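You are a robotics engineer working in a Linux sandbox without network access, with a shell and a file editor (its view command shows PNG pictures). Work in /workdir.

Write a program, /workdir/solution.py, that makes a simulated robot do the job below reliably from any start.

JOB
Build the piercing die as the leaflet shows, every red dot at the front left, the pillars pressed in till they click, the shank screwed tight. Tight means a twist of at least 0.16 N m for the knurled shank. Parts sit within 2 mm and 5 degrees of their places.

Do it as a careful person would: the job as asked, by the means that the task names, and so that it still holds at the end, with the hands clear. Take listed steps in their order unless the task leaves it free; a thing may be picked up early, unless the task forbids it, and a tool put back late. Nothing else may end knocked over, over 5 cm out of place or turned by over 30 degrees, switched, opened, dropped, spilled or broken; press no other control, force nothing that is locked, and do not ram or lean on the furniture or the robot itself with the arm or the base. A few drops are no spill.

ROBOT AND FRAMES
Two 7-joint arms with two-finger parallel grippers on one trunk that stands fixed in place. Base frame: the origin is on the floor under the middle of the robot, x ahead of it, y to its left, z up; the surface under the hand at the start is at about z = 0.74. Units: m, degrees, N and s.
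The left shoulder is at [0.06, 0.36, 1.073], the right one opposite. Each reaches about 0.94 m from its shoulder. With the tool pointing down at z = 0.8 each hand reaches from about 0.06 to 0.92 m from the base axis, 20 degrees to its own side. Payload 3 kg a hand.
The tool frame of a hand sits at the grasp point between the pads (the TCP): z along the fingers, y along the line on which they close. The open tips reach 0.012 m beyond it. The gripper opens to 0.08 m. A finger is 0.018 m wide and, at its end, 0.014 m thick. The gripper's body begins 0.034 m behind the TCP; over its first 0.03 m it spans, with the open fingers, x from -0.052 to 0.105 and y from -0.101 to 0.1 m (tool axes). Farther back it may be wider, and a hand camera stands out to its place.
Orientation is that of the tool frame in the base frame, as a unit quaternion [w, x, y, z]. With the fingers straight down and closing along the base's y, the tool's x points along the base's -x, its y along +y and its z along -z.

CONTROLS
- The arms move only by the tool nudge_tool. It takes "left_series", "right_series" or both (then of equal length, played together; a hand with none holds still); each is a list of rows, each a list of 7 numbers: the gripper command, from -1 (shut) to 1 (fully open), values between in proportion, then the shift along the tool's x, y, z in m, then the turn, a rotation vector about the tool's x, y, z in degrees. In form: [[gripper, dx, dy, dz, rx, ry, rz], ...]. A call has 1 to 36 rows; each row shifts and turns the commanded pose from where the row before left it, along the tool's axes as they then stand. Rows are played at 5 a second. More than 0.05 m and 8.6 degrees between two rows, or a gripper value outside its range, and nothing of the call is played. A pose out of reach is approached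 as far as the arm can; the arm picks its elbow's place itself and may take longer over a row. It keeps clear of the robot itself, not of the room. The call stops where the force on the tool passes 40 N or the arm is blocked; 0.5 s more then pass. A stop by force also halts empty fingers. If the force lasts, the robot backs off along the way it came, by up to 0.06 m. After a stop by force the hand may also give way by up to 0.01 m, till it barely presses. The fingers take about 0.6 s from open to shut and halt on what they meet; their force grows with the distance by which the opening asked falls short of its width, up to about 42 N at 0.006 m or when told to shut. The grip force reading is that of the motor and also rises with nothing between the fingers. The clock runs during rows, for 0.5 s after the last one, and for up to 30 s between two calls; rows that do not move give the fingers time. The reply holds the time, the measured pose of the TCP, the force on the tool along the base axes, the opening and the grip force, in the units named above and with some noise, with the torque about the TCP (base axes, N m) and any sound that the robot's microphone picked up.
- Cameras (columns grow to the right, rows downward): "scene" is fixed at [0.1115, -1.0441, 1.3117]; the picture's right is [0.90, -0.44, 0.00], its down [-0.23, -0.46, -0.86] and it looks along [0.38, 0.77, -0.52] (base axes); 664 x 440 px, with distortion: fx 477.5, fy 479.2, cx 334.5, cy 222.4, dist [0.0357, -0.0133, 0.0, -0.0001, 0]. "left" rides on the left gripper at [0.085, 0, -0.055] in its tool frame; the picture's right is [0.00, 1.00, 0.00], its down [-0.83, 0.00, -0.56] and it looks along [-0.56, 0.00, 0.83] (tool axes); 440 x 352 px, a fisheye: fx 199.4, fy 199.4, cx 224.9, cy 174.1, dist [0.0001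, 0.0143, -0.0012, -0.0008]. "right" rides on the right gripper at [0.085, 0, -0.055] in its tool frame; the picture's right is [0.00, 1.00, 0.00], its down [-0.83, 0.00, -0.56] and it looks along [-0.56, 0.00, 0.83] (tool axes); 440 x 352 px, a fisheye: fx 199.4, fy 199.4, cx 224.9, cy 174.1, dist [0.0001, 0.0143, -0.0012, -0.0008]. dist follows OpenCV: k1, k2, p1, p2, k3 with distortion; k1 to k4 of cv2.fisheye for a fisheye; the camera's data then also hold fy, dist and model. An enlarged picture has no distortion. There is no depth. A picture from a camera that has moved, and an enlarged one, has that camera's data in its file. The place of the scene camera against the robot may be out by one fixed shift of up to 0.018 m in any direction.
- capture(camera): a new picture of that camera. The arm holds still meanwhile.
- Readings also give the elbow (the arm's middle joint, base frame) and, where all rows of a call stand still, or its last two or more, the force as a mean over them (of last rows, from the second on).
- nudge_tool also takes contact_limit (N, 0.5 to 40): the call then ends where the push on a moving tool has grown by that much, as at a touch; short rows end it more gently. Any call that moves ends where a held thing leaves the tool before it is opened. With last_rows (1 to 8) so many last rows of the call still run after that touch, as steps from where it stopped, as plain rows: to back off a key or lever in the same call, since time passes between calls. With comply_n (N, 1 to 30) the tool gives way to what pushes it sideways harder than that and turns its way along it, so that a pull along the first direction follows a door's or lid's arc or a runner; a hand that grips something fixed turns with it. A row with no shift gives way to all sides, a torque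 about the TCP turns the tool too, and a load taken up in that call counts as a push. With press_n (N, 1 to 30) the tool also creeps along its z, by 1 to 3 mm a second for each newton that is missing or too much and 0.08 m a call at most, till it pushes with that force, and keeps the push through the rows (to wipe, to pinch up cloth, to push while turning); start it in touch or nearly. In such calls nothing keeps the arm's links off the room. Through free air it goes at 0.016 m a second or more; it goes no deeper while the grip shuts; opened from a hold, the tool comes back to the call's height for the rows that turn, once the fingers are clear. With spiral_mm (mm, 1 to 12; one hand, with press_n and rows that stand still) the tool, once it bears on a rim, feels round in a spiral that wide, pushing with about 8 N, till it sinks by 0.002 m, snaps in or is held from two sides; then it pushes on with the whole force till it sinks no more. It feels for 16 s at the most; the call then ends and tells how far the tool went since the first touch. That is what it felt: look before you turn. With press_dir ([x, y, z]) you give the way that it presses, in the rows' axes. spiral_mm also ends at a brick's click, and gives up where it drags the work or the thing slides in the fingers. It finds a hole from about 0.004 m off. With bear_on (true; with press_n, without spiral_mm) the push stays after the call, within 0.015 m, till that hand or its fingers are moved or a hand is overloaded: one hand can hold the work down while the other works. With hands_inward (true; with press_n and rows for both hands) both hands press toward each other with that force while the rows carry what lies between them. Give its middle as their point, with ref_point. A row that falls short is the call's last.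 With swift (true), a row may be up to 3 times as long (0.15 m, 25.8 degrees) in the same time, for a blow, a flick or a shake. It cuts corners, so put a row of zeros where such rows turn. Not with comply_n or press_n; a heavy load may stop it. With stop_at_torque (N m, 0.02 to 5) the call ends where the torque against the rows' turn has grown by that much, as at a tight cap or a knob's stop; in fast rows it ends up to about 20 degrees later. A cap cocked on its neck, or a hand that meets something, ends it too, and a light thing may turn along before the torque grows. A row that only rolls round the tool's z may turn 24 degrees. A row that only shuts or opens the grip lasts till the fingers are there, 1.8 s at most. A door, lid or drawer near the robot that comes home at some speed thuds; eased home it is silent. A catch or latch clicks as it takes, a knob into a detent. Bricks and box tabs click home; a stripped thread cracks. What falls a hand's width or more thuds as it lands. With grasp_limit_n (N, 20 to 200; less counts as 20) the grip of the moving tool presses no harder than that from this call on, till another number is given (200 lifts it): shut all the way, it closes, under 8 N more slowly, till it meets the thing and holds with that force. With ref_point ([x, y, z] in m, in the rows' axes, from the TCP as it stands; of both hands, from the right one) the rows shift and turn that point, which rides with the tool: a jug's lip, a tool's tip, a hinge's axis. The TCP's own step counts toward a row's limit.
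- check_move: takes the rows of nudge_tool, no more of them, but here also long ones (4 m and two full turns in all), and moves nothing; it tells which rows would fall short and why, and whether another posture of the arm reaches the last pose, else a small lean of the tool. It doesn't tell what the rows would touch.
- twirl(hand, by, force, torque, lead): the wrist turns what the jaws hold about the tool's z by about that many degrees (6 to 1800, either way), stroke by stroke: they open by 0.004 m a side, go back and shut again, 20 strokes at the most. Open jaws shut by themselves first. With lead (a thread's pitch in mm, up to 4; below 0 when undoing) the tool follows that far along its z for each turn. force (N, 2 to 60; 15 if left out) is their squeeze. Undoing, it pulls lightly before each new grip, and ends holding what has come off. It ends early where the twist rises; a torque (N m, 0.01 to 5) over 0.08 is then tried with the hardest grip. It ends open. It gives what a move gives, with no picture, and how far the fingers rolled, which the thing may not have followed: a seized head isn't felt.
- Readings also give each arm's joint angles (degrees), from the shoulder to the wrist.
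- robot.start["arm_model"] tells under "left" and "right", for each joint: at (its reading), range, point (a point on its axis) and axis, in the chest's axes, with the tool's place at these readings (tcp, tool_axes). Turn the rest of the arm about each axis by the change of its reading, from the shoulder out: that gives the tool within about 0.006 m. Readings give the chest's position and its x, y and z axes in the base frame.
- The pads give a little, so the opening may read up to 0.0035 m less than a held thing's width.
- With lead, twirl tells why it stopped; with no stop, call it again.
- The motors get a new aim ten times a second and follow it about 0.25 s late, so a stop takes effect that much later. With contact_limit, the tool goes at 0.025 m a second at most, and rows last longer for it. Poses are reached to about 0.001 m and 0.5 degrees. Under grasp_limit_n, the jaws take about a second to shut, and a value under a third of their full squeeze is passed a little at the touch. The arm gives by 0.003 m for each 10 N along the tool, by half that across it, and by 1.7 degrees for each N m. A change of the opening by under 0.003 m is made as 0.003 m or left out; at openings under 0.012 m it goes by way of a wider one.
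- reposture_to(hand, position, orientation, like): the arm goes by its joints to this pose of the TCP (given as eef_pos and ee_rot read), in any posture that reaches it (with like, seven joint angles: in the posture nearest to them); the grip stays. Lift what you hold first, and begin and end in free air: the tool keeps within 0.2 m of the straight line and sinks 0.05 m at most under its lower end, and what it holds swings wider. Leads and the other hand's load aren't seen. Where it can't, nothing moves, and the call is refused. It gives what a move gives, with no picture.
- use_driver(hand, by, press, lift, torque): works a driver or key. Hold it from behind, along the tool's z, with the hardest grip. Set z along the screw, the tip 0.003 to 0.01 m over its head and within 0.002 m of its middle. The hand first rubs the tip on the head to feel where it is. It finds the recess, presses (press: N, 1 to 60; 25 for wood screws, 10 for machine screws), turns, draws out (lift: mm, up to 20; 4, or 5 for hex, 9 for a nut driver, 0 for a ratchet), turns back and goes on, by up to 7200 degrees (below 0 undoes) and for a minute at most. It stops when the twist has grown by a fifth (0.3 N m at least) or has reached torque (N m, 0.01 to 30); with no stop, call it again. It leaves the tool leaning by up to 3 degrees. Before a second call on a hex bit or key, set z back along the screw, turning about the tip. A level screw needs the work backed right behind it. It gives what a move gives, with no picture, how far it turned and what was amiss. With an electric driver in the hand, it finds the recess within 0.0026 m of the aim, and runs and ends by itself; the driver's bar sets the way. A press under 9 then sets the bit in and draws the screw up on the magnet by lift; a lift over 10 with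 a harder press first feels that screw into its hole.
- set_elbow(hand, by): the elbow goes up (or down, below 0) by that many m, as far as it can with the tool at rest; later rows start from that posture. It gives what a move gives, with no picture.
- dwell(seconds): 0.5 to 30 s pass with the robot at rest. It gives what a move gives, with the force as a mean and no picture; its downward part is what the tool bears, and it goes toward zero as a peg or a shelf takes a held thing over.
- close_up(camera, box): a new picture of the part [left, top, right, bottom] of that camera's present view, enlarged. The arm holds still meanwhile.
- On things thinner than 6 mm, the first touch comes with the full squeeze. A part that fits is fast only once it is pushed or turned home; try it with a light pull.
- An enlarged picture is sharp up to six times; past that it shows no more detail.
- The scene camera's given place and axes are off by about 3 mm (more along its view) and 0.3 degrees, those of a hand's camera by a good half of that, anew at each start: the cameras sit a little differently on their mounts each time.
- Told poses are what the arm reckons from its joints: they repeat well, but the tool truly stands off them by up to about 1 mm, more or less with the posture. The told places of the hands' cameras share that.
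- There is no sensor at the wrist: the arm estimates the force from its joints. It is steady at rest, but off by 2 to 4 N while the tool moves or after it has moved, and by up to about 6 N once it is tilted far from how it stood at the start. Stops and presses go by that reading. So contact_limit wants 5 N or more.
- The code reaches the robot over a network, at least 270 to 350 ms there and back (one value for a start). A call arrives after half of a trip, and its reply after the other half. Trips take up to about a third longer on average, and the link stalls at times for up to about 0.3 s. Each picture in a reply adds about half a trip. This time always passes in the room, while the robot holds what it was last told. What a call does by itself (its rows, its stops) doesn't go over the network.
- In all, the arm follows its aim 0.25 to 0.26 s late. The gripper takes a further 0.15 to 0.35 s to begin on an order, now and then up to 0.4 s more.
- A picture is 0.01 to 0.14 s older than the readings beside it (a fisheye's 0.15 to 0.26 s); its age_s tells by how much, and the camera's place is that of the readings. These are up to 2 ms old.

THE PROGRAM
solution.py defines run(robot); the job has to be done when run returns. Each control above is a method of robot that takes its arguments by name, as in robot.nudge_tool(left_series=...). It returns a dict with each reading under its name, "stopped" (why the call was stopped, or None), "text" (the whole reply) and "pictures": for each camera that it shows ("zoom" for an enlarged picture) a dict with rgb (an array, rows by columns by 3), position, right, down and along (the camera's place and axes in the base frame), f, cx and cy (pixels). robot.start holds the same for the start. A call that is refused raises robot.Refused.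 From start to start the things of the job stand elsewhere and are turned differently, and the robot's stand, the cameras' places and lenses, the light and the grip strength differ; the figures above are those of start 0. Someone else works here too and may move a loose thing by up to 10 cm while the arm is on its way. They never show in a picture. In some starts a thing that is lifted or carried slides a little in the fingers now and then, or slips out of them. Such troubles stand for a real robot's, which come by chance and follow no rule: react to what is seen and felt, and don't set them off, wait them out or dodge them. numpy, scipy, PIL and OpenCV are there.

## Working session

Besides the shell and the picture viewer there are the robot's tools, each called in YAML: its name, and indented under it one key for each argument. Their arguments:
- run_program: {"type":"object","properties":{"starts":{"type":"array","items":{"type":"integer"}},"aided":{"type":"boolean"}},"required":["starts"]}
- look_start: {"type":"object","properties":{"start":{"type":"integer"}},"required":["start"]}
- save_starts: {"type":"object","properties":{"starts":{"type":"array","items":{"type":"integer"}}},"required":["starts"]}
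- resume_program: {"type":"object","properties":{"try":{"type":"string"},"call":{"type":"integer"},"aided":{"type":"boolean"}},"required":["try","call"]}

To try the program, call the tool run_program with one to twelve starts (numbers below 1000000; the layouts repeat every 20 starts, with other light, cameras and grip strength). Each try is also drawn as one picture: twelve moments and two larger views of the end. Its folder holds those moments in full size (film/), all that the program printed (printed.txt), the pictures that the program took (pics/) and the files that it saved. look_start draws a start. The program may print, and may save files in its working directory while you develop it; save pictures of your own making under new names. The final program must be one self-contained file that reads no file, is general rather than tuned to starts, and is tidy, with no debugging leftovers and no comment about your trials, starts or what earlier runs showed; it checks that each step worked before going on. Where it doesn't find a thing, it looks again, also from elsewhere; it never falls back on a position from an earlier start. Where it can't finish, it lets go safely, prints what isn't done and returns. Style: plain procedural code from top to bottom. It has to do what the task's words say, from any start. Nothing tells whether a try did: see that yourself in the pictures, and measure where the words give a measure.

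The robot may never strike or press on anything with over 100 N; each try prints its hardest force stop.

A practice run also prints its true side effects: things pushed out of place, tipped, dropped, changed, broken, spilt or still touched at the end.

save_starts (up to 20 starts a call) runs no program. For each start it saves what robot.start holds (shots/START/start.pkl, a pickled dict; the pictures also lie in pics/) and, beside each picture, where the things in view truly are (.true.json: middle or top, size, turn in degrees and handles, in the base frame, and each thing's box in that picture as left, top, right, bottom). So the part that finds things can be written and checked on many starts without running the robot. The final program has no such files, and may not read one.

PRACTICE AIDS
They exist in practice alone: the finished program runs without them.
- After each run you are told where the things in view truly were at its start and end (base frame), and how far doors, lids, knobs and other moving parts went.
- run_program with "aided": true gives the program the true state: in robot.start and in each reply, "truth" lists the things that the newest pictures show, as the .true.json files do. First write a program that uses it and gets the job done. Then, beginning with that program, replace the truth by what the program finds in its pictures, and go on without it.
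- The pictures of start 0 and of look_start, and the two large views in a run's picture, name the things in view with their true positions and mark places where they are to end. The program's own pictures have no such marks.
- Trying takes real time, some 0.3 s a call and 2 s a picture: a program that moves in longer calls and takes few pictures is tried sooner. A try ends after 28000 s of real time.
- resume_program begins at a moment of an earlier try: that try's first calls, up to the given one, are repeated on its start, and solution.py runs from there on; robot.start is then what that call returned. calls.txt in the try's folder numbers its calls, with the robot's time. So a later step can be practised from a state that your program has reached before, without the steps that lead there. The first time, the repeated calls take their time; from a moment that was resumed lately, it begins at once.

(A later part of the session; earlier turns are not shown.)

```bash
cd /workdir/dev; wc -l s*.py m_*.py dbg.py; cat build.sh; cat s1*.py s2*.py s3.py
```

```text
    82 s1.py
   169 s2.py
   175 s3.py
    59 s3b.py
   152 s4.py
   260 s5.py
   121 s6.py
   101 s7.py
   244 s7b.py
   201 s8.py
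   378 s8b.py
   176 s8c.py
    17 show.py
     9 m_1.py
    10 m_a.py
    37 m_d.py
     9 m_r.py
     8 m_t.py
    69 dbg.py
  2277 total
#!/bin/bash
# usage: build.sh [main-file]  -> dev/prog.py (importable) and /workdir/solution.py when a main is given
cd /workdir/dev
cat $(ls s[0-9]*.py | grep -v '^s9' | sort) dbg.py > prog.py
if [ -n "$1" ]; then cat prog.py "$@" > /workdir/solution.py; fi
"""Build the piercing die: find the parts with the hand cameras, then fit them in the leaflet's order.

Lengths are in metres unless marked MM. A pose is a 4 x 4 matrix. A thing's own frame lies in the middle
of its underside with z up; a plate's x runs along it and its red dot is at -x, -y.
"""
import cv2
import numpy as np
from numpy.linalg import inv, norm
from scipy.ndimage import maximum_filter1d
from scipy.spatial.transform import Rotation

MM = 0.001
TABLE = 0.74
UP = np.array([0.0, 0.0, 1.0])
SIDE = {"left": 1, "right": -1}
OTHER = {"left": "right", "right": "left"}

ROBOT = None
READ = {}      # the newest readings
ARM = {}       # for each hand: commanded pose, finger command, camera mount, held thing
THINGS = []    # everything that is known to stand on the bench
LOST = []      # things that are no longer where they were last seen


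class Trouble(Exception):
    """A step did not work out."""


# ---------------------------------------------------------------- poses

def shift(x=0.0, y=0.0, z=0.0):
    pose = np.eye(4)
    pose[:3, 3] = x, y, z
    return pose


def turn(axis, degrees):
    c, s = np.cos(np.radians(degrees)), np.sin(np.radians(degrees))
    i, j = {"x": (1, 2), "y": (2, 0), "z": (0, 1)}[axis]
    pose = np.eye(4)
    pose[i, i], pose[i, j], pose[j, i], pose[j, j] = c, -s, s, c
    return pose


def twist(step):
    """The pose made of a shift step[:3] and a rotation vector step[3:] in radians."""
    pose = shift(*step[:3])
    pose[:3, :3] = cv2.Rodrigues(np.array(step[3:], float))[0]
    return pose


def apply(pose, points):
    return np.asarray(points) @ pose[:3, :3].T + pose[:3, 3]


def rotation_between(a, b):
    """The rotation vector from pose a to pose b in the axes of a, in degrees."""
    return np.degrees(Rotation.from_matrix(a[:3, :3].T @ b[:3, :3]).as_rotvec())


def wrap(degrees):
    return (degrees + 180) % 360 - 180


def yaw_of(pose):
    """How far a pose is turned about the vertical, judged by its y axis."""
    return float(np.degrees(np.arctan2(-pose[0, 1], pose[1, 1])))


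def tilt_of(pose):
    return float(np.degrees(np.arccos(np.clip(pose[2, 2], -1, 1))))


def tool_pose(position, yaw=0.0, pitch=0.0):
    """Fingers down and turned by yaw; a positive pitch raises the camera's side."""
    return shift(*position) @ turn("z", yaw) @ turn("y", 180 + pitch)


def lifted(pose, height):
    return shift(z=height) @ pose


# ---------------------------------------------------------------- shapes (given in mm)
# An edge point is a row of place and direction. A solid is a row of x, y, bottom, top, half length and
# half width; a half width of 0 makes it a cylinder.

def ring(radius, z, x=0.0, y=0.0):
    angle = np.linspace(0, 2 * np.pi, int(16 + 2 * radius), endpoint=False)
    c, s = np.cos(angle), np.sin(angle)
    return np.c_[(x + radius * c) * MM, (y + radius * s) * MM, np.full(len(c), z * MM), -s, c, 0 * c]


def line(a, b, spacing=5.0):
    a, b = np.array(a, float), np.array(b, float)
    count = max(int(norm(b - a) / spacing), 2)
    share = (np.arange(count)[:, None] + 0.5) / count
    return np.c_[(a + share * (b - a)) * MM, np.tile((b - a) / norm(b - a), (count, 1))]


def outline(length, width, z, x=0.0):
    corners = [(x + i * length / 2, j * width / 2, z) for i, j in ((-1, -1), (1, -1), (1, 1), (-1, 1))]
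    return np.vstack([line(corners[i - 1], corners[i]) for i in range(4)])


def turned_part(colour, steps, face, bore=0.0, girdles=()):
    """A round part, from its steps (radius, bottom, top), its top face's radius, its bore's and more rings on it."""
    radius, _, height = steps[-1]
    edges = [ring(face, height)] + ([ring(bore, height)] if bore else []) + [ring(*girdle) for girdle in girdles]
    return {"round": True, "colour": colour, "height": height * MM, "width": 2 * radius * MM,
            "radius": radius * MM, "edges": np.vstack(edges), "face": ring((face + bore) / 2, height)[:, :3],
            "solids": np.array([[0, 0, low, high, r, 0] for r, low, high in steps]) * MM}


def plate_part(colour, length, width, height, holes, dot):
    """A plate, with its holes (x, y, radius at the top) and its red dot (x, y, radius)."""
    edges = [outline(length, width, height)] + [ring(r, height, x, y) for x, y, r in holes + [dot]]
    edges += [ring(r - 1, height - 1, x, y) for x, y, r in holes]
    return {"round": False, "colour": colour, "height": height * MM, "width": width * MM,
            "radius": length / 2 * MM, "edges": np.vstack(edges), "dot": np.array([*dot[:2], height]) * MM,
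            "face": outline(length - 12, width - 12, height)[:, :3], "holes": holes + [dot], "bores": holes,
            "solids": np.array([[0, 0, 0, height, length / 2, width / 2]]) * MM}


def row_of_holes(*radii):
    return [(x, 0, radius) for x, radius in zip(ROW, radii)]


SIZES = ("small", "medium", "large")
ROW = (-24, 0, 25)
DOWEL_HOLES = [(-44, -15, 7.3), (46, 11, 7.3)]
PILLAR_HOLES = [(-76, 0, 10.3), (76, 0, 10.3)]

SHAPES = {
    "lower shoe": plate_part("blue", 220, 110, 24, DOWEL_HOLES + PILLAR_HOLES, (-96, -42, 6)),
    "die block": plate_part("steel", 112, 54, 16, DOWEL_HOLES + row_of_holes(8.3, 9.8, 11.3), (-26, -20, 4.8)),
    "stripper plate": plate_part("black", 188, 50, 8, PILLAR_HOLES + row_of_holes(4.8, 5.8, 6.8), (-86, -18, 4.8)),
    "punch plate": plate_part("steel", 188, 50, 10, PILLAR_HOLES + row_of_holes(6.3, 7.3, 8.3), (-86, -18, 4.8)),
    "upper shoe": plate_part("blue", 192, 54, 22, PILLAR_HOLES, (-88, -20, 4.8)),
    "dowel": turned_part("steel", [(6, 0, 28)], 5, 0, [(6, 26.4), (6, 1.6), (5, 0)]),
    "pillar": turned_part("steel", [(9, 0, 130)], 7, 0, [(9, z) for z in (126.8, 110.8, 109.8, 104.7, 103.7, 18, 1)]),
    "collar": turned_part("brass", [(15, 0, 30)], 14.3, 10.3, [(15, 0.5), (10.3, 0)]),
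    "spring": turned_part("yellow", [(15, 0, 32)], 15, 10),
    "shank": turned_part("black", [(5, 0, 12), (15.2, 12, 52)], 13),
    "rack": {"round": False, "colour": "wood", "height": 6 * MM, "radius": 122 * MM, "edges": outline(200, 44, 30),
             "holes": [(x, 0, 14) for x in (-111, 111)],
             "solids": np.array([[0, 0, 0, 30, 100, 22], [0, 0, 0, 6, 122, 12]]) * MM},
    "leaflet": {"round": False, "height": 315 * MM, "radius": 275 * MM,
                "solids": np.array([[85, 0, -20, 315, 85, 215]]) * MM},
}
for step, size in enumerate(SIZES):
    SHAPES[size + " button"] = turned_part("black", [(7 + 1.5 * step, 0, 26)], 6.2 + 1.5 * step, 3.9 + step,
                                           [(7 + 1.5 * step, 0.6), (3.9 + step, 0)])
    SHAPES[size + " punch"] = turned_part("steel", [(3 + step, 0, 20), (5 + step, 20, 46), (8 + step, 46, 56)],
                                          7.2 + step, 0, [(3 + step, 0.4), (8 + step, 46.4), (8 + step, 54.7)])
SHAPES["spring"]["coils"] = np.vstack([ring(12.6, 2.4), ring(12.6, 29.6)])
SHAPES["upper shoe"]["edges"] = np.vstack([SHAPES["upper shoe"]["edges"], ring(19, 32), ring(6, 32)])
SHAPES["upper shoe"]["solids"] = np.vstack([SHAPES["upper shoe"]["solids"], np.array([0, 0, 22, 32, 19.5, 0]) * MM])
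SHAPES["upper shoe"]["holes"] += [(0, 0, 22)]

TWICE = ("dowel", "pillar", "collar", "spring", "rack")
EITHER_END_UP = ("dowel", "button", "collar", "spring")
IN_RACK = {"dowel": 49 * MM, "pillar": 136 * MM, "shank": 70 * MM}    # how high their tops stand at first


def hand_solids(gap):
    """The gripper as boxes in its tool frame."""
    half = gap / 2 / MM
    boxes = [[0, side * (half + 7), -8, 12, 10, 7] for side in (-1, 1)]
    boxes += [[0, side * (half + 9.5), -16, -8, 11, 9.5] for side in (-1, 1)]
    boxes += [[0, side * (half + 13), -36, -16, 11, 13] for side in (-1, 1)]
    boxes += [[0, 0, -60, -34, 23, 101], [0, 0, -105, -60, 32, 103], [-41, 0, -100, -54, 11, 18],
              [88, 0, -85, -48, 18, 14], [57, 0, -110, -72, 28, 6], [0, 0, -215, -105, 46, 0]]
    return np.array(boxes) * MM


def new_thing(kind, pose, state="loose"):
    return {"kind": kind, "pose": pose, "state": state, **SHAPES[kind]}


def standing(x, y, yaw=0.0, z=TABLE):
    return shift(x, y, z) @ turn("z", yaw)


def lying(kind, x, y, yaw, z=TABLE):
    """The pose of a round part that lies on its side with its middle over x, y and its top toward yaw."""
    solids, middle = SHAPES[kind]["solids"], SHAPES[kind]["height"] / 2
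    _, _, shoulder, _, radius, _ = solids[-1]
    slope = (radius - solids[0, 4]) / shoulder if shoulder > middle else 0.0
    return (standing(x, y, yaw, z + radius - slope * (shoulder - middle))
            @ turn("y", 90 - np.degrees(slope)) @ shift(z=-middle))


def is_lying(thing):
    return thing["round"] and tilt_of(thing["pose"]) > 45


def is_level(thing):
    return tilt_of(thing["pose"]) < 0.5


def last_word(thing):
    return thing["kind"].split()[-1]


def middle_of(thing):
    return apply(thing["pose"], [0, 0, thing["height"] / 2])


def corners_of(thing):
    """The corners of the boxes round a thing's solids."""
    corners = [(x + i * a, y + j * (b or a), z) for x, y, low, high, a, b in thing["solids"]
               for i in (-1, 1) for j in (-1, 1) for z in (low, high)]
    return apply(thing["pose"], corners)


def top_of(thing):
    return apply(thing["pose"], [0, 0, thing["height"]])


def distance_to(solids, points):
    """How far each point, given in the solids' frame, is outside of them."""
    nearest = np.full(len(points), 9.0)
    for x, y, low, high, a, b in solids:
        dx, dy = np.abs(points[:, 0] - x), np.abs(points[:, 1] - y)
        gaps = [dx - a, dy - b] if b else [np.hypot(dx, dy) - a]
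        gaps = np.array(gaps + [np.maximum(low - points[:, 2], points[:, 2] - high)])
        nearest = np.minimum(nearest, norm(np.maximum(gaps, 0), axis=0) + np.minimum(gaps.max(0), 0))
    return nearest


def blocked(solids, eye, points, grow, trim):
    """Which points the solids, made wider and shorter by so much, hide from the eye; all in their frame."""
    rays = points - eye
    rays[np.abs(rays) < 1e-9] = 1e-9
    hidden = np.zeros(len(points), bool)
    for x, y, low, high, a, b in solids:
        spans = [(np.array([[low + trim], [high - trim]]) - eye[2]) / rays[:, 2]]
        if b:
            spans += [(middle + np.array([[-1], [1]]) * (half + grow) - eye[i]) / rays[:, i]
                      for i, middle, half in ((0, x, a), (1, y, b))]
        else:
            away = eye[:2] - [x, y]
            square = (rays[:, :2] ** 2).sum(1)
            closest = -rays[:, :2] @ away / square
            room = closest ** 2 - (away @ away - (a + grow) ** 2) / square
            spans.append(closest + np.array([[-1], [1]]) * np.sqrt(np.maximum(room, 0)))
        spans = np.array(spans)
        hidden |= np.maximum(spans.min(1).max(0), 0) < np.minimum(spans.max(1).min(0), 1) - 1e-6
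    return hidden


# ---------------------------------------------------------------- the arms

CAMERA = shift(0.085, 0, -0.055) @ turn("y", -34.2) @ turn("z", 90)    # a hand camera in its tool's frame

SHORT = "it fell short"


def note(reply):
    READ.update({key: value for key, value in reply.items() if key != "pictures"})
    return reply


def measured(hand):
    w, x, y, z = READ[hand + "_ee_rot"]
    pose = shift(*(ARM[hand]["bias"] + READ[hand + "_eef_pos"]))
    pose[:3, :3] = Rotation.from_quat([x, y, z, w]).as_matrix()
    return pose


def joints_of(hand):
    return np.array(READ[hand + "_joint angles"], float)


def force_on(hand):
    return np.array(READ[hand + "_force"], float)


def set_up(robot):
    global ROBOT
    ROBOT = robot
    note(robot.start)
    THINGS.clear()
    LOST.clear()
    for hand in SIDE:
        model = robot.start["arm_model"][hand]
        chest = shift(*READ["chest position"])
        chest[:3, :3] = np.array(READ["chest axes"]).T
        tool = shift(*model["tcp"])
        tool[:3, :3] = Rotation.from_matrix(np.array(model["tool_axes"]).T).as_matrix()
        axes = np.array(model["axis"]) @ chest[:3, :3].T
        lens = robot.start["pictures"][hand]
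        aim = camera_pose(lens) @ inv(CAMERA)
        ARM[hand] = {"aim": aim, "bias": aim[:3, 3] - READ[hand + "_eef_pos"], "gap": READ[hand + "_width"],
                     "held": None, "heard": "", "mount": np.eye(4), "lens": lens,
                     "at": np.array(model["at"]), "range": np.array(model["range"]), "tool": chest @ tool,
                     "points": apply(chest, model["point"]),
                     "axes": axes / norm(axes, axis=1, keepdims=True)}


def between(a, b, share):
    pose = a @ twist(np.r_[0, 0, 0, np.radians(rotation_between(a, b)) * share])
    pose[:3, 3] = a[:3, 3] + share * (b[:3, 3] - a[:3, 3])
    return pose


def rows_along(start, poses, gap, step=0.04, spin=8.0):
    """The rows that lead from start through the poses."""
    rows = []
    for goal in poses:
        count = int(np.ceil(max(norm(goal[:3, 3] - start[:3, 3]) / step,
                                norm(rotation_between(start, goal)) / spin, 1)))
        before = start
        for i in range(count):
            pose = between(start, goal, (i + 1) / count)
            rows.append([float(np.clip(gap / 0.04 - 1, -1, 1))] + apply(inv(before), pose[:3, 3]).tolist()
                        + rotation_between(before, pose).tolist())
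            before = pose
        start = goal
    return rows


def take_in(hand, reply, trust):
    """Bring what is known of the hand and its load up to date, with this trust in the measured pose."""
    arm = ARM[hand]
    note(reply)
    arm["heard"] += str(reply.get("heard", "")) + " "
    arm["aim"] = between(arm["aim"], measured(hand), 1 if reply["stopped"] else trust)
    thing = arm["held"]
    if thing:
        thing["pose"] = measured(hand) @ arm["grip"]
        if "left the tool" in (reply["stopped"] or "") or READ[hand + "_width"] < arm["width"] - 4 * MM:
            arm["held"] = None
            lose(thing)
            raise Trouble(f"the {thing['kind']} slipped out of the {hand} hand")
    return reply["stopped"]


def move(hand, *poses, step=0.04, rest=2, trust=0.3, **options):
    """Lead the tool through the poses. Returns why it was stopped, or None."""
    arm = ARM[hand]
    rows = rows_along(arm["aim"], poses, arm["gap"], step)
    rows += [rows[0][:1] + [0.0] * 6] * rest
    trust = 1 if "press_n" in options else min(trust * (1 + norm(np.array(rows)[:, 1:4], axis=1).sum() / 0.1), 1)
    while rows:
        played, rows = rows[:36], rows[36:]
        reply = ROBOT.nudge_tool(**{hand + "_series": played}, **options)
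        DEBUG_reply(hand, reply, poses[-1], options)  # DEBUG
        for row in played:
            arm["aim"] = arm["aim"] @ twist(np.r_[row[1:4], np.radians(row[4:])])
        aim = arm["aim"]
        if take_in(hand, reply, 0 if rows else trust):
            return reply["stopped"]
        if "press_n" not in options and (norm(measured(hand)[:3, 3] - aim[:3, 3]) > 10 * MM
                                         or norm(rotation_between(measured(hand), aim)) > 4):
            arm["aim"] = measured(hand)
            print("  short:", DEBUG_short(reply)[-300:])  # DEBUG
            return SHORT
    return None


def set_gap(hand, gap, **options):
    ARM[hand]["gap"] = min(gap, 0.08)
    return move(hand, ARM[hand]["aim"], trust=0, **options)


# ---------------------------------------------------------------- the cameras

def camera_pose(picture):
    pose = shift(*picture["position"])
    pose[:3, :3] = Rotation.from_matrix(np.c_[picture["right"], picture["down"], picture["along"]]).as_matrix()
    return pose


def fisheye_pixels(lens, slopes):
    """Where directions, given as right and down over along, show in the plain picture."""
    radius = norm(slopes, axis=1, keepdims=True) + 1e-9
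    angle = np.arctan(radius)
    angle = angle * (1 + sum(k * angle ** (2 * i + 2) for i, k in enumerate(lens["dist"])))
    return slopes / radius * angle * lens["f"] + [lens["cx"], lens["cy"]]


def box_for(lens, middle, half):
    """The box whose enlargement shows a square of directions."""
    height, width = lens["rgb"].shape[:2]
    centre = fisheye_pixels(lens, middle[None])[0]
    low = fisheye_pixels(lens, middle - np.diag([half, half])).diagonal().copy()
    high = fisheye_pixels(lens, middle + np.diag([half, half])).diagonal().copy()
    for _ in range(8):
        corners = np.array([[x, y] for x in (low[0], high[0]) for y in (low[1], high[1])])
        angles = (corners - [lens["cx"], lens["cy"]]) / lens["f"]
        radius = norm(angles, axis=1, keepdims=True) + 1e-9
        slopes = angles / radius * np.tan(np.minimum(radius, 1.25))
        low = centre + (low - centre) * np.clip(half / np.maximum(middle - slopes.min(0), 1e-3), 0.7, 1.3) ** 0.7
        high = centre + (high - centre) * np.clip(half / np.maximum(slopes.max(0) - middle, 1e-3), 0.7, 1.3) ** 0.7
    low = np.clip(low, 0, [width - 12, height - 12])
    high = np.clip(high, low + 12, [width, height])
    return [round(float(v), 1) for v in (*low, *high)]


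def photo(hand, points):
    """An enlarged picture from the hand's camera that just shows these points."""
    arm = ARM[hand]
    seen = apply(inv(measured(hand) @ CAMERA), points)
    slopes = np.clip(seen[:, :2] / np.maximum(seen[:, 2:], 0.02), [-1.5, -1.25], [1.5, 0.9])
    half = max(np.ptp(slopes, axis=0).max() / 2, 0.15)
    box = box_for(arm["lens"], (slopes.min(0) + slopes.max(0)) / 2, half)
    zoom = ROBOT.close_up(camera=hand, box=box)["pictures"]["zoom"]
    told = camera_pose(zoom)
    picture = {"rgb": np.asarray(zoom["rgb"]), "f": zoom["f"], "centre": np.array([zoom["cx"], zoom["cy"]]) - 0.5,
               "told": told, "pose": told @ arm["mount"], "tool": told @ inv(CAMERA),
               "hand": hand, "width": READ[hand + "_width"]}
    arm["bias"] = arm["bias"] + 0.15 * (picture["tool"] - measured(hand))[:3, 3]
    DEBUG_keep(picture)  # DEBUG
    return picture


def project(picture, points):
    seen = apply(inv(picture["pose"]), points)
    return picture["f"] * seen[..., :2] / np.maximum(seen[..., 2:], 1e-3) + picture["centre"]


def around(middle, reach):
    return np.asarray(middle) + reach * np.array([[1, 0, 0], [-1, 0, 0], [0, 1, 0], [0, -1, 0]])
```

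```bash
cd /workdir/dev; cat s3b*.py s4*.py s5*.py
```

```text
# ---------------------------------------------------------------- reach

def forward(hand, joints):
    """The tool's pose, and a point on each joint's axis with that axis, for these joint angles."""
    arm = ARM[hand]
    rotation, offset = np.eye(3), np.zeros(3)
    points, axes = [], []
    for point, axis, angle in zip(arm["points"], arm["axes"], np.radians(joints - arm["at"])):
        points.append(rotation @ point + offset)
        axes.append(rotation @ axis)
        rotation = rotation @ cv2.Rodrigues(axis * angle)[0]
        offset = points[-1] - rotation @ point
    pose = shift(*offset)
    pose[:3, :3] = rotation
    return pose @ arm["tool"], np.array(points), np.array(axes)


def heading(hand, pose):
    away = pose[:3, 3] - ARM[hand]["points"][0]
    return float(np.degrees(np.arctan2(away[1], away[0])))


def unwound_yaw(hand, pose):
    """The pose's yaw, on that full turn which the wrist can take."""
    middle = heading(hand, pose) - 45 * SIDE[hand]
    return middle + wrap(yaw_of(pose) - middle)


def posture(hand, pose):
    """Elbow-up joint angles that reach the pose, or None."""
    arm = ARM[hand]
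    swing = -SIDE[hand] * heading(hand, pose)
    rest = np.array([swing, 15, 0, 110, 0, 55, swing + SIDE[hand] * unwound_yaw(hand, pose)])
    joints = rest.copy()
    for i in range(30):
        tool, points, axes = forward(hand, joints)
        miss = np.r_[pose[:3, 3] - tool[:3, 3], 0.3 * cv2.Rodrigues(pose[:3, :3] @ tool[:3, :3].T)[0].ravel()]
        if i > 3 and norm(miss) < 0.5 * MM:
            return joints
        jacobian = np.r_[np.cross(axes, tool[:3, 3] - points).T, 0.3 * axes.T]
        solver = jacobian.T @ inv(jacobian @ jacobian.T + 1e-4 * np.eye(6))
        pull = np.radians(rest - joints) * [0, 0, 0.3, 0, 0, 0, 0] * (i < 4)
        step = np.degrees(solver @ (miss - jacobian @ pull) + pull)
        joints = np.clip(joints + step / max(1, np.abs(step).max() / 25), *arm["range"].T)
    return None


def strain(hand, pose):
    """0 for a pose in easy reach, up to 1 near a limit of the arm, more for one that it should not take."""
    wrist = pose[:3, 3] - 0.207 * pose[:3, 2] - ARM[hand]["points"][0]
    along = wrist @ pose[:3, 2]
    stretch = np.hypot(along, norm(wrist - along * pose[:3, 2]) - 0.088)
    joints = posture(hand, pose) if stretch < 0.713 else None
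    if joints is None:
        return 9.0
    room = np.minimum(joints - ARM[hand]["range"][:, 0], ARM[hand]["range"][:, 1] - joints)
    return float(max(0, (stretch - 0.66) / 0.053, (25 - room.min()) / 20))


# ---------------------------------------------------------------- fitting shapes to pictures

def through_bores(thing, eye, points):
    """Which points the eye sees through a hole in the plate; all in the plate's frame."""
    clear = np.zeros(len(points), bool)
    rays = (points - eye) / np.minimum(points[:, 2:] - eye[2], -1e-6)
    ends = [eye + rays * (np.maximum(z, points[:, 2:]) - eye[2]) for z in (0, thing["height"])]
    for x, y, radius in thing.get("bores", []):
        clear |= np.all([norm(end[:, :2] / MM - [x, y], axis=1) < radius - 1.6 for end in ends], axis=0)
    return clear


def in_sight(picture, points, own=None, others=THINGS):
    """Which points lie in the picture with nothing known before them."""
    pixels = project(picture, points)
    seen = (pixels > 3).all(1) & (pixels < np.array(picture["rgb"].shape[1::-1]) - 4).all(1)
    if not seen.any():
        return seen
    eye, middle = picture["pose"][:3, 3], points[seen].mean(0)
    ray, spread = middle - eye, norm(points[seen] - middle, axis=1).max()
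    hand = {"pose": picture["tool"], "solids": hand_solids(picture["width"])[:8]}
    screens = [(hand, 0 if own and own["state"] == "held" else MM, 0)]
    for thing in others:
        away = thing["pose"][:3, 3] - eye
        aside = norm(away - ray * np.clip(away @ ray / (ray @ ray), 0, 1))
        if thing is not own and aside < spread + thing["radius"] + thing["height"]:
            screens.append((thing, 0.5 * MM, 0.3 * MM))
    if own is not None:
        screens.append((own, -0.7 * MM, 5 * MM if "coils" in own else 1.2 * MM))
    for thing, grow, trim in screens:
        if seen.any():
            back = inv(thing["pose"])
            own_eye, own_points = apply(back, eye), apply(back, points[seen])
            hidden = blocked(thing["solids"], own_eye, own_points, grow, trim)
            if "bores" in thing and thing["state"] == "held" and thing is not own:
                hidden &= ~through_bores(thing, own_eye, own_points)
            seen[seen] = ~hidden
    return seen


def showing(pictures, point, reach):
    """The pictures that may show something within this reach of the point."""
    chosen = []
    for picture in pictures:
        depth = apply(inv(picture["pose"]), point)[2]
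        half = np.array(picture["rgb"].shape[1::-1]) / 2
        if depth > 0.01 and (np.abs(project(picture, point) - half) < half + reach * picture["f"] / depth).all():
            chosen.append(picture)
    return chosen


def edges_in(picture, thing, others=THINGS):
    """The thing's edge points that the picture should show, in the thing's frame."""
    edges = [thing["edges"]]
    if thing["round"]:
        eye = apply(inv(thing["pose"]), picture["pose"][:3, 3])
        if "coils" in thing:
            aside = np.cross(thing["coils"][:, 3:], thing["coils"][:, :3] - eye)
            aside = np.c_[2.4 * MM * aside / norm(aside, axis=1, keepdims=True), 0 * aside]
            edges = [thing["coils"] + aside, thing["coils"] - aside]
        for _, _, low, high, radius, _ in thing["solids"] / MM:
            if np.hypot(*eye[:2]) > 1.3 * radius * MM:
                for side in (-1, 1):
                    angle = np.arctan2(eye[1], eye[0]) + side * np.arccos(radius * MM / np.hypot(*eye[:2]))
                    x, y = radius * np.cos(angle), radius * np.sin(angle)
                    edges.append(line((x, y, low + 2), (x, y, high - 3), 2.5))
    edges = np.vstack(edges)
    return edges[in_sight(picture, apply(thing["pose"], edges[:, :3]), thing, others)]


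def smooth(picture):
    if "smooth" not in picture:
        picture["smooth"] = cv2.GaussianBlur(16 * np.sqrt(picture["rgb"].astype(np.float32) + 8), (0, 0), 0.7)
    return picture["smooth"]


def pixels_and_normals(picture, pose, edges):
    pixels = project(picture, apply(pose, edges[:, :3]))
    along = project(picture, apply(pose, edges[:, :3] + 0.1 * MM * edges[:, 3:])) - pixels
    along /= norm(along, axis=1, keepdims=True) + 1e-12
    return pixels, along[:, ::-1] * [1, -1]


def nearest_edges(picture, pixels, normals, blur):
    """For each pixel, how far along its normal the likeliest edge lies, and how much that counts."""
    steps = np.arange(-int(3 * blur) - 2.5, int(3 * blur) + 2.6, 0.5)
    profile = 0
    for aside in (-1.5, 0, 1.5):
        places = (pixels + aside * normals[:, ::-1] * [-1, 1])[:, None] + steps[:, None] * normals[:, None]
        profile = profile + cv2.remap(smooth(picture), places.astype(np.float32), None, cv2.INTER_CUBIC,
                                      borderMode=cv2.BORDER_REPLICATE) / 3
    slope = norm(profile[:, 2:] - profile[:, :-2], axis=2)
    before, peak, after = slope[:, :-2], slope[:, 1:-1], slope[:, 2:]
    offsets = steps[2:-2] + 0.25 * (before - after) / np.minimum(before - 2 * peak + after, -1e-6)
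    strength = np.where((peak >= before) & (peak > after) & (peak > 2), peak / (peak + 8), 0)
    weights = strength * np.exp(-0.5 * np.minimum(np.abs(offsets) / blur, 9) ** 2)
    best = weights.argmax(1)[:, None]
    return np.take_along_axis(offsets, best, 1)[:, 0], np.take_along_axis(weights, best, 1)[:, 0]


def leverage(frame, points, forces):
    """How the misfits change with a small shift and turn of the frame that carries the points."""
    forces = forces @ frame[:3, :3]
    return np.c_[forces, np.cross(apply(inv(frame), points), forces)]


def fit(things, pictures, play, pivot=None, reach=1.0 * MM, mount_play=None):
    """Move the things as one till their edges lie on those in the pictures. Returns how well they do, 0 to 1.

    play tells how far they may shift (mm) and turn (degrees) along the axes of the pivot. With mount_play
    the camera's seat on the hand is fitted too.
    """
    pairs = [(picture, thing) for thing in things
             for picture in showing(pictures, top_of(thing), thing["radius"] + thing["height"] / 2)]
    pivot = things[0]["pose"] if pivot is None else pivot
    units = np.tile(np.r_[[MM] * 3, [np.radians(1)] * 3], 2)
    play = np.r_[play, np.zeros(6) if mount_play is None else mount_play] * units
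    moved, score = np.zeros(12), 0.0
    for count, share in enumerate((1, 0.7, 0.5, 0.35, 0.25, 0.15, 0.1, 0, 0, 0)):
        if count in (0, 4):
            shown = [edges_in(picture, thing) for picture, thing in pairs]
        matrix, target, counted = np.eye(12), -moved, []
        for (picture, thing), edges in zip(pairs, shown):
            if len(edges) < 6:
                continue
            points = apply(thing["pose"], edges[:, :3])
            seen = apply(inv(picture["pose"]), points)
            scale = picture["f"] / seen[:, 2].mean()
            pixels, normals = pixels_and_normals(picture, thing["pose"], edges)
            offsets, weights = nearest_edges(picture, pixels, normals, max(max(share * reach, 0.15 * MM) * scale, 0.9))
            forces = np.c_[normals, -(normals * seen[:, :2]).sum(1) / seen[:, 2]] * picture["f"] / seen[:, 2:]
            forces = forces @ picture["pose"][:3, :3].T
            rates = np.c_[leverage(pivot, points, forces), -leverage(picture["pose"], points, forces)] * play
            trust = weights / (1 + (0.3 * MM * scale) ** 2)
            matrix += rates.T @ (rates * trust[:, None])
            target += rates.T @ (trust * offsets)
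            counted.append(weights)
        if not counted:
            return 0.0
        step = np.linalg.solve(matrix, target)
        moved += step
        change = pivot @ twist((step * play)[:6]) @ inv(pivot)
        pivot = change @ pivot
        for thing in things:
            thing["pose"] = change @ thing["pose"]
        if mount_play is not None:
            for picture in pictures:
                picture["pose"] = picture["pose"] @ twist((step * play)[6:])
        score = float(np.concatenate(counted).mean())
    return score


# ---------------------------------------------------------------- finding things

FAMILIES = [("lower shoe", "upper shoe", "die block", "stripper plate", "punch plate"), ("collar", "spring"),
            ("shank",), ("pillar",), ("rack",), ("dowel",),
            tuple(size + " button" for size in SIZES), tuple(size + " punch" for size in SIZES)]
# By how much each colour is bluer than the bench, at least and at most.
TINTS = {"blue": (0.33, 9), "steel": (0.06, 0.33), "black": (0.06, 0.33),
         "brass": (-9, -0.08), "yellow": (-9, -0.08), "wood": (-9, -0.08)}


def known(kind, state=None):
    return [thing for thing in THINGS if thing["kind"] == kind and state in (None, thing["state"])]


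def lose(thing):
    THINGS[:] = [other for other in THINGS if other is not thing]
    thing["state"] = "loose"
    LOST.append(thing)


def regain(thing):
    LOST[:] = [other for other in LOST if other is not thing]
    THINGS.append(thing)


def missing():
    return [kind for kind in SHAPES if len(known(kind)) < 1 + (kind in TWICE)]


def grain(image):
    """For each pixel the strength of its edge, from 0 to 1, with twice the edge's angle as its phase."""
    dx, dy = cv2.Sobel(image, -1, 1, 0, scale=1 / 8), cv2.Sobel(image, -1, 0, 1, scale=1 / 8)
    doubled = np.dstack([(dx * dx - dy * dy).sum(2), 2 * (dx * dy).sum(2)])
    return doubled / (norm(doubled, axis=2, keepdims=True) + 36)


def onto_plane(picture, pixels, z):
    """Where the rays through these pixels meet a level plane."""
    slopes = (np.atleast_2d(pixels) - picture["centre"]) / picture["f"]
    rays = np.c_[slopes, np.ones(len(slopes))] @ picture["pose"][:3, :3].T
    eye = picture["pose"][:3, 3]
    return eye + rays * (z - eye[2]) / np.minimum(rays[:, 2:], -0.05)


def coarse(picture, point, cell):
    """The picture blurred to the size of a cell at that point, and its grain."""
    pixels = max(cell * picture["f"] / norm(point - picture["pose"][:3, 3]), 1)
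    pixels = 1.5 ** round(np.log(pixels) / np.log(1.5))
    if pixels not in picture:
        image = cv2.GaussianBlur(smooth(picture), (0, 0), 0.4 * pixels)
        picture[pixels] = image, grain(image * pixels)
    return picture[pixels]


def from_above(picture, image, corner, size, cell, z):
    """An image of the picture's size laid onto a level plane, with columns along x and rows along y."""
    back = inv(picture["pose"])
    lens = np.array([[picture["f"], 0, picture["centre"][0]], [0, picture["f"], picture["centre"][1]], [0, 0, 1]])
    plane = lens @ np.c_[back[:3, :2] * cell, apply(back, [*corner, z])]
    return cv2.warpPerspective(image, plane, tuple(size), flags=cv2.INTER_LINEAR | cv2.WARP_INVERSE_MAP)


def blank(picture):
    return np.ones(picture["rgb"].shape[:2], np.float32)


def paint_out(picture, mask, points):
    if apply(inv(picture["pose"]), points)[:, 2].min() > 0.01:
        cv2.fillConvexPoly(mask, cv2.convexHull(project(picture, points).round().astype(np.int32)), 0)


def unexplained(picture):
    """1 where the picture's rings are not those of a known thing."""
    mask = blank(picture)
    for thing in THINGS:
        if thing["round"]:
            rims = [ring(thing["radius"] / MM + 1.5, z)[:, :3] for z in (0, thing["height"] / MM)]
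            paint_out(picture, mask, apply(thing["pose"], np.vstack(rims)))
        for x, y, radius in thing.get("holes", []):
            paint_out(picture, mask, apply(thing["pose"], ring(radius + 1.5, thing["height"] / MM, x, y)[:, :3]))
    return mask


def ring_places(pictures, radius, z, cell=1.25 * MM):
    """The places where the pictures agree on a level ring of about this radius, best first."""
    reach = int(radius / cell) + 4
    spot = np.arange(-reach, reach + 1) + 1j * np.arange(-reach, reach + 1)[:, None]
    kernel = np.exp(-(np.abs(spot) - radius / cell) ** 2 / 1.5) * np.exp(2j * np.angle(spot))
    kernel /= np.abs(kernel).sum()
    spans = np.array([onto_plane(picture, np.array([(0, 0), (1, 0), (0, 1), (1, 1)]) * picture["rgb"].shape[1::-1], z)
                      for picture in pictures])[..., :2].clip([0.1, -1.1], [1.1, 0.8])
    low = spans.min((0, 1))
    total, views = np.zeros((2, *((spans.max((0, 1)) - low) / cell).astype(int)[::-1] + 1), np.float32)
    for picture, span in zip(pictures, spans):
        first, last = (((end - low) / cell).astype(int) for end in (span.min(0), span.max(0)))
        if (last - first).min() < 2 * reach:
            continue
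        layers = np.dstack([coarse(picture, np.r_[span.mean(0), z], cell)[0], unexplained(picture)])
        layers, inside = (from_above(picture, image, low + first * cell, last - first, cell, z)
                          for image in (layers, blank(picture)))
        edges = grain(layers[..., :3].copy()) * layers[..., 3:]
        answer = cv2.filter2D(edges[..., 0], -1, kernel.real) + cv2.filter2D(edges[..., 1], -1, kernel.imag)
        inside = cv2.erode(inside, np.ones((2 * reach - 3,) * 2), borderValue=0)
        window = np.s_[first[1]:last[1], first[0]:last[0]]
        total[window] += cv2.GaussianBlur(cv2.dilate(answer, np.ones((3, 3))), (0, 0), 1) * inside
        views[window] += inside
    agreed = total / (views + 0.5)
    rows, columns = np.nonzero((agreed >= cv2.dilate(agreed, np.ones((reach, reach)))) & (agreed > 0.12))
    return [np.r_[low + cell * np.array([columns[i], rows[i]]), z] for i in np.argsort(-agreed[rows, columns])]


def best_pose(thing, pictures, poses, cell, others=THINGS):
    """Put the thing at that one of the poses where its edges, read at the cell's size, show best. Returns how well."""
    total, count, middle = np.zeros(len(poses)), 10, poses[:, :3, 3].mean(0)
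    thing["pose"] = poses[len(poses) // 2]
    for picture in showing(pictures, middle + thing["height"] / 2 * thing["pose"][:3, 2],
                           thing["radius"] + thing["height"] / 2 + np.ptp(poses[:, 0, 3]) / 4):
        edges = edges_in(picture, thing, others) if thing["round"] else thing["edges"][::4]
        edges = edges[::len(edges) // 100 + 1]
        if len(edges):
            points, along = (part @ poses[:, :3, :3].transpose(0, 2, 1) for part in (edges[:, :3], edges[:, 3:]))
            points = points + poses[:, None, :3, 3]
            pixels = project(picture, points)
            dx, dy = np.moveaxis(project(picture, points + 0.1 * MM * along) - pixels, 2, 0)
            found = cv2.remap(coarse(picture, middle, cell)[1], pixels.astype(np.float32), None, cv2.INTER_LINEAR)
            total -= ((found[..., 0] * (dx * dx - dy * dy) + found[..., 1] * 2 * dx * dy) / (dx * dx + dy * dy + 1e-12)).sum(1)
            count += len(edges)
    thing["pose"] = poses[total.argmax()]
    return total.max() / count


def hues(picture):
    """The picture's colours against the bench's."""
    return np.log(smooth(picture) / ARM[picture["hand"]]["bench"])


def colours_at(picture, points):
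    return cv2.remap(hues(picture), project(picture, points)[None].astype(np.float32), None, cv2.INTER_NEAREST)[0]


def has_its_colour(thing, pictures):
    points = apply(thing["pose"], thing["face"])
    samples = []
    for picture in showing(pictures, top_of(thing), thing["radius"]):
        seen = points[in_sight(picture, points, thing)]
        if len(seen):
            depths = (0, 6, 12, 18) if thing["colour"] in ("brass", "yellow") else (0,)
            samples += [colours_at(picture, seen - depth * MM * thing["pose"][:3, 2]) for depth in depths]
    if not samples:
        return False
    red, green, blue = np.vstack(samples).T
    tint, light, warmth = np.median(blue - red), np.median(green), np.percentile(red - green, 75)
    thing["DEBUG_colour"] = np.round([tint, light, warmth], 3)  # DEBUG
    low, high = TINTS[thing["colour"]]
    return low < tint < high and {"blue": True, "steel": light > -0.13, "black": light < 0.02,
                                  "brass": warmth > 0.04, "yellow": warmth <= 0.04}[thing["colour"]]


def red_dots(picture):
    red, green, blue = np.moveaxis(hues(picture), 2, 0)
    _, _, stats, middles = cv2.connectedComponentsWithStats(((red - green > 0.1) & (blue - green > 0.03)).astype(np.uint8))
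    return [middle for (_, _, w, h, area), middle in zip(stats[1:], middles[1:])
            if area > 20 and area > 0.55 * w * h and 0.4 < w / h < 2.5]


def is_free(point, but=""):
    """Whether no known thing, but for those of one kind, takes up this point."""
    return all(distance_to(thing["solids"], apply(inv(thing["pose"]), [point]))[0] > 2 * MM
               for thing in THINGS if thing["kind"] != but)


def is_at_hand(place):
    """Whether the place lies on the stretch of bench round the lower shoe."""
    dx, dy = place[:2] - known("lower shoe")[0]["pose"][:2, 3]
    return -0.28 < dx < 0.42 and abs(dy) < 0.72


def swung_round(kind, pictures, place, anchor):
    """A flat thing that has its anchor point above that place, turned as the pictures show it."""
    thing = new_thing(kind, np.eye(4))
    poses = [standing(*place[:2], yaw) @ shift(-anchor[0], -anchor[1]) for yaw in np.arange(0, 360, 1.2)]
    best_pose(thing, pictures, np.array(poses), 2.5 * MM)
    return thing


def guesses(family, pictures):
    """Lists of things that might be there, one list for each place."""
    if SHAPES[family[0]]["round"]:
        places, top = [], IN_RACK.get(family[0], SHAPES[family[0]]["height"])
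        for kind in filter(missing().count, family):
            rings = ring_places(pictures, norm(SHAPES[kind]["edges"][0, :2]) + 0.3 * MM, TABLE + top - 0.5 * MM)
            rings = [place for place in rings if is_at_hand(place)
                     and is_free(np.r_[place[:2], TABLE + 4 * MM], "rack" * (kind in IN_RACK))
                     and not (kind == "dowel" and is_free(np.r_[place[:2], TABLE + 20 * MM], "leaflet"))]
            places += [place for place in rings[:8] if all(norm(place - old) > 3 * MM for old in places)]
        return [[new_thing(kind, standing(*place[:2], z=TABLE + IN_RACK.get(kind, SHAPES[kind]["height"])
                                          - SHAPES[kind]["height"])) for kind in family] for place in places]
    if family == ("rack",):
        return [[swung_round("rack", pictures, top_of(thing), (75 * MM, 0))] for thing in known("shank") + known("pillar")]
    lists, places = [], []
    for picture in pictures:
        for pixel in red_dots(picture):
            place = onto_plane(picture, pixel, TABLE + 16 * MM)[0]
            if is_free(np.r_[place[:2], TABLE + 4 * MM]) and all(norm(place - old) > 15 * MM for old in places):
                places.append(place)
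                lists.append([swung_round(kind, pictures, onto_plane(picture, pixel, TABLE + SHAPES[kind]["height"])[0],
                                          SHAPES[kind]["dot"]) for kind in family if kind in missing()])
    return lists


def grid_poses(pose, reach, step):
    steps = np.arange(-round(reach / step), round(reach / step) + 1) * step
    poses = np.tile(pose, (len(steps) ** 2, 1, 1))
    poses[:, :2, 3] += np.dstack(np.meshgrid(steps, steps)).reshape(-1, 2)
    return poses


def take_stock(pictures, wanted=None):
    """Add the missing things that the pictures show."""
    for family in FAMILIES:
        if not set(family) & set(missing()) & set(wanted or SHAPES):
            continue
        winners = []
        for things in guesses(family, pictures):
            rated = [(fit([thing], pictures, [3, 3, 0, 0, 0, 1.5], reach=3 * MM), thing) for thing in things
                     if thing["kind"] == "rack" or has_its_colour(thing, pictures)]
            DEBUG_rated(things, rated)  # DEBUG
            winners += sorted(rated, key=lambda entry: -entry[0])[:1]
        for score, thing in sorted(winners, key=lambda entry: -entry[0]):
            spot = apply(thing["pose"], [0, 0, 0.85 * thing["height"]])
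            if thing["kind"] == "rack":
                spot = apply(thing["pose"], [0, 18 * MM, 20 * MM])
            if score > 0.25 and thing["kind"] in missing() and is_free(spot):
                thing["DEBUG_score"] = score  # DEBUG
                THINGS.append(thing)


def find_leaflet(pictures, cell=3 * MM):
    """Add the leaflet, found by its foot: a straight pale edge of known length behind the lower shoe."""
    corner, size = known("lower shoe")[0]["pose"][:2, 3] + [0.03, -0.51], np.array([130, 340])
    pale, views = np.zeros((2, *size[::-1]), np.float32)
    for picture in pictures:
        red, _, blue = np.moveaxis(hues(picture), 2, 0)
        pale += from_above(picture, np.float32(blue - red > 0.08) - 0.5, corner, size, cell, TABLE)
        views += from_above(picture, blank(picture), corner, size, cell, TABLE)
    pale /= views + 0.3
    spot = (np.arange(-85, 86) + 1j * np.arange(-85, 86)[:, None]) * cell / MM
    best = (0.0, None)
    for yaw in np.arange(-36, 36.1, 1.0):
        turned = spot * np.exp(-1j * np.radians(yaw))
        board = (np.abs(turned.real - 10) < 10) & (np.abs(turned.imag) < 210)
        border = (np.abs(turned.real) < 20) & (np.abs(turned.imag) < 240) & ~board
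        answer = cv2.filter2D(pale, -1, board / board.sum() - border / border.sum(), borderType=cv2.BORDER_CONSTANT)
        row, column = np.unravel_index(answer.argmax(), answer.shape)
        best = max(best, (answer.max(), (*(corner + cell * np.array([column, row])), yaw)), key=lambda entry: entry[0])
    if best[0] > 0.4:
        THINGS.append(new_thing("leaflet", standing(*best[1]) @ turn("y", 30), "fixed"))
        THINGS[-1]["DEBUG_score"] = best[0]  # DEBUG
```

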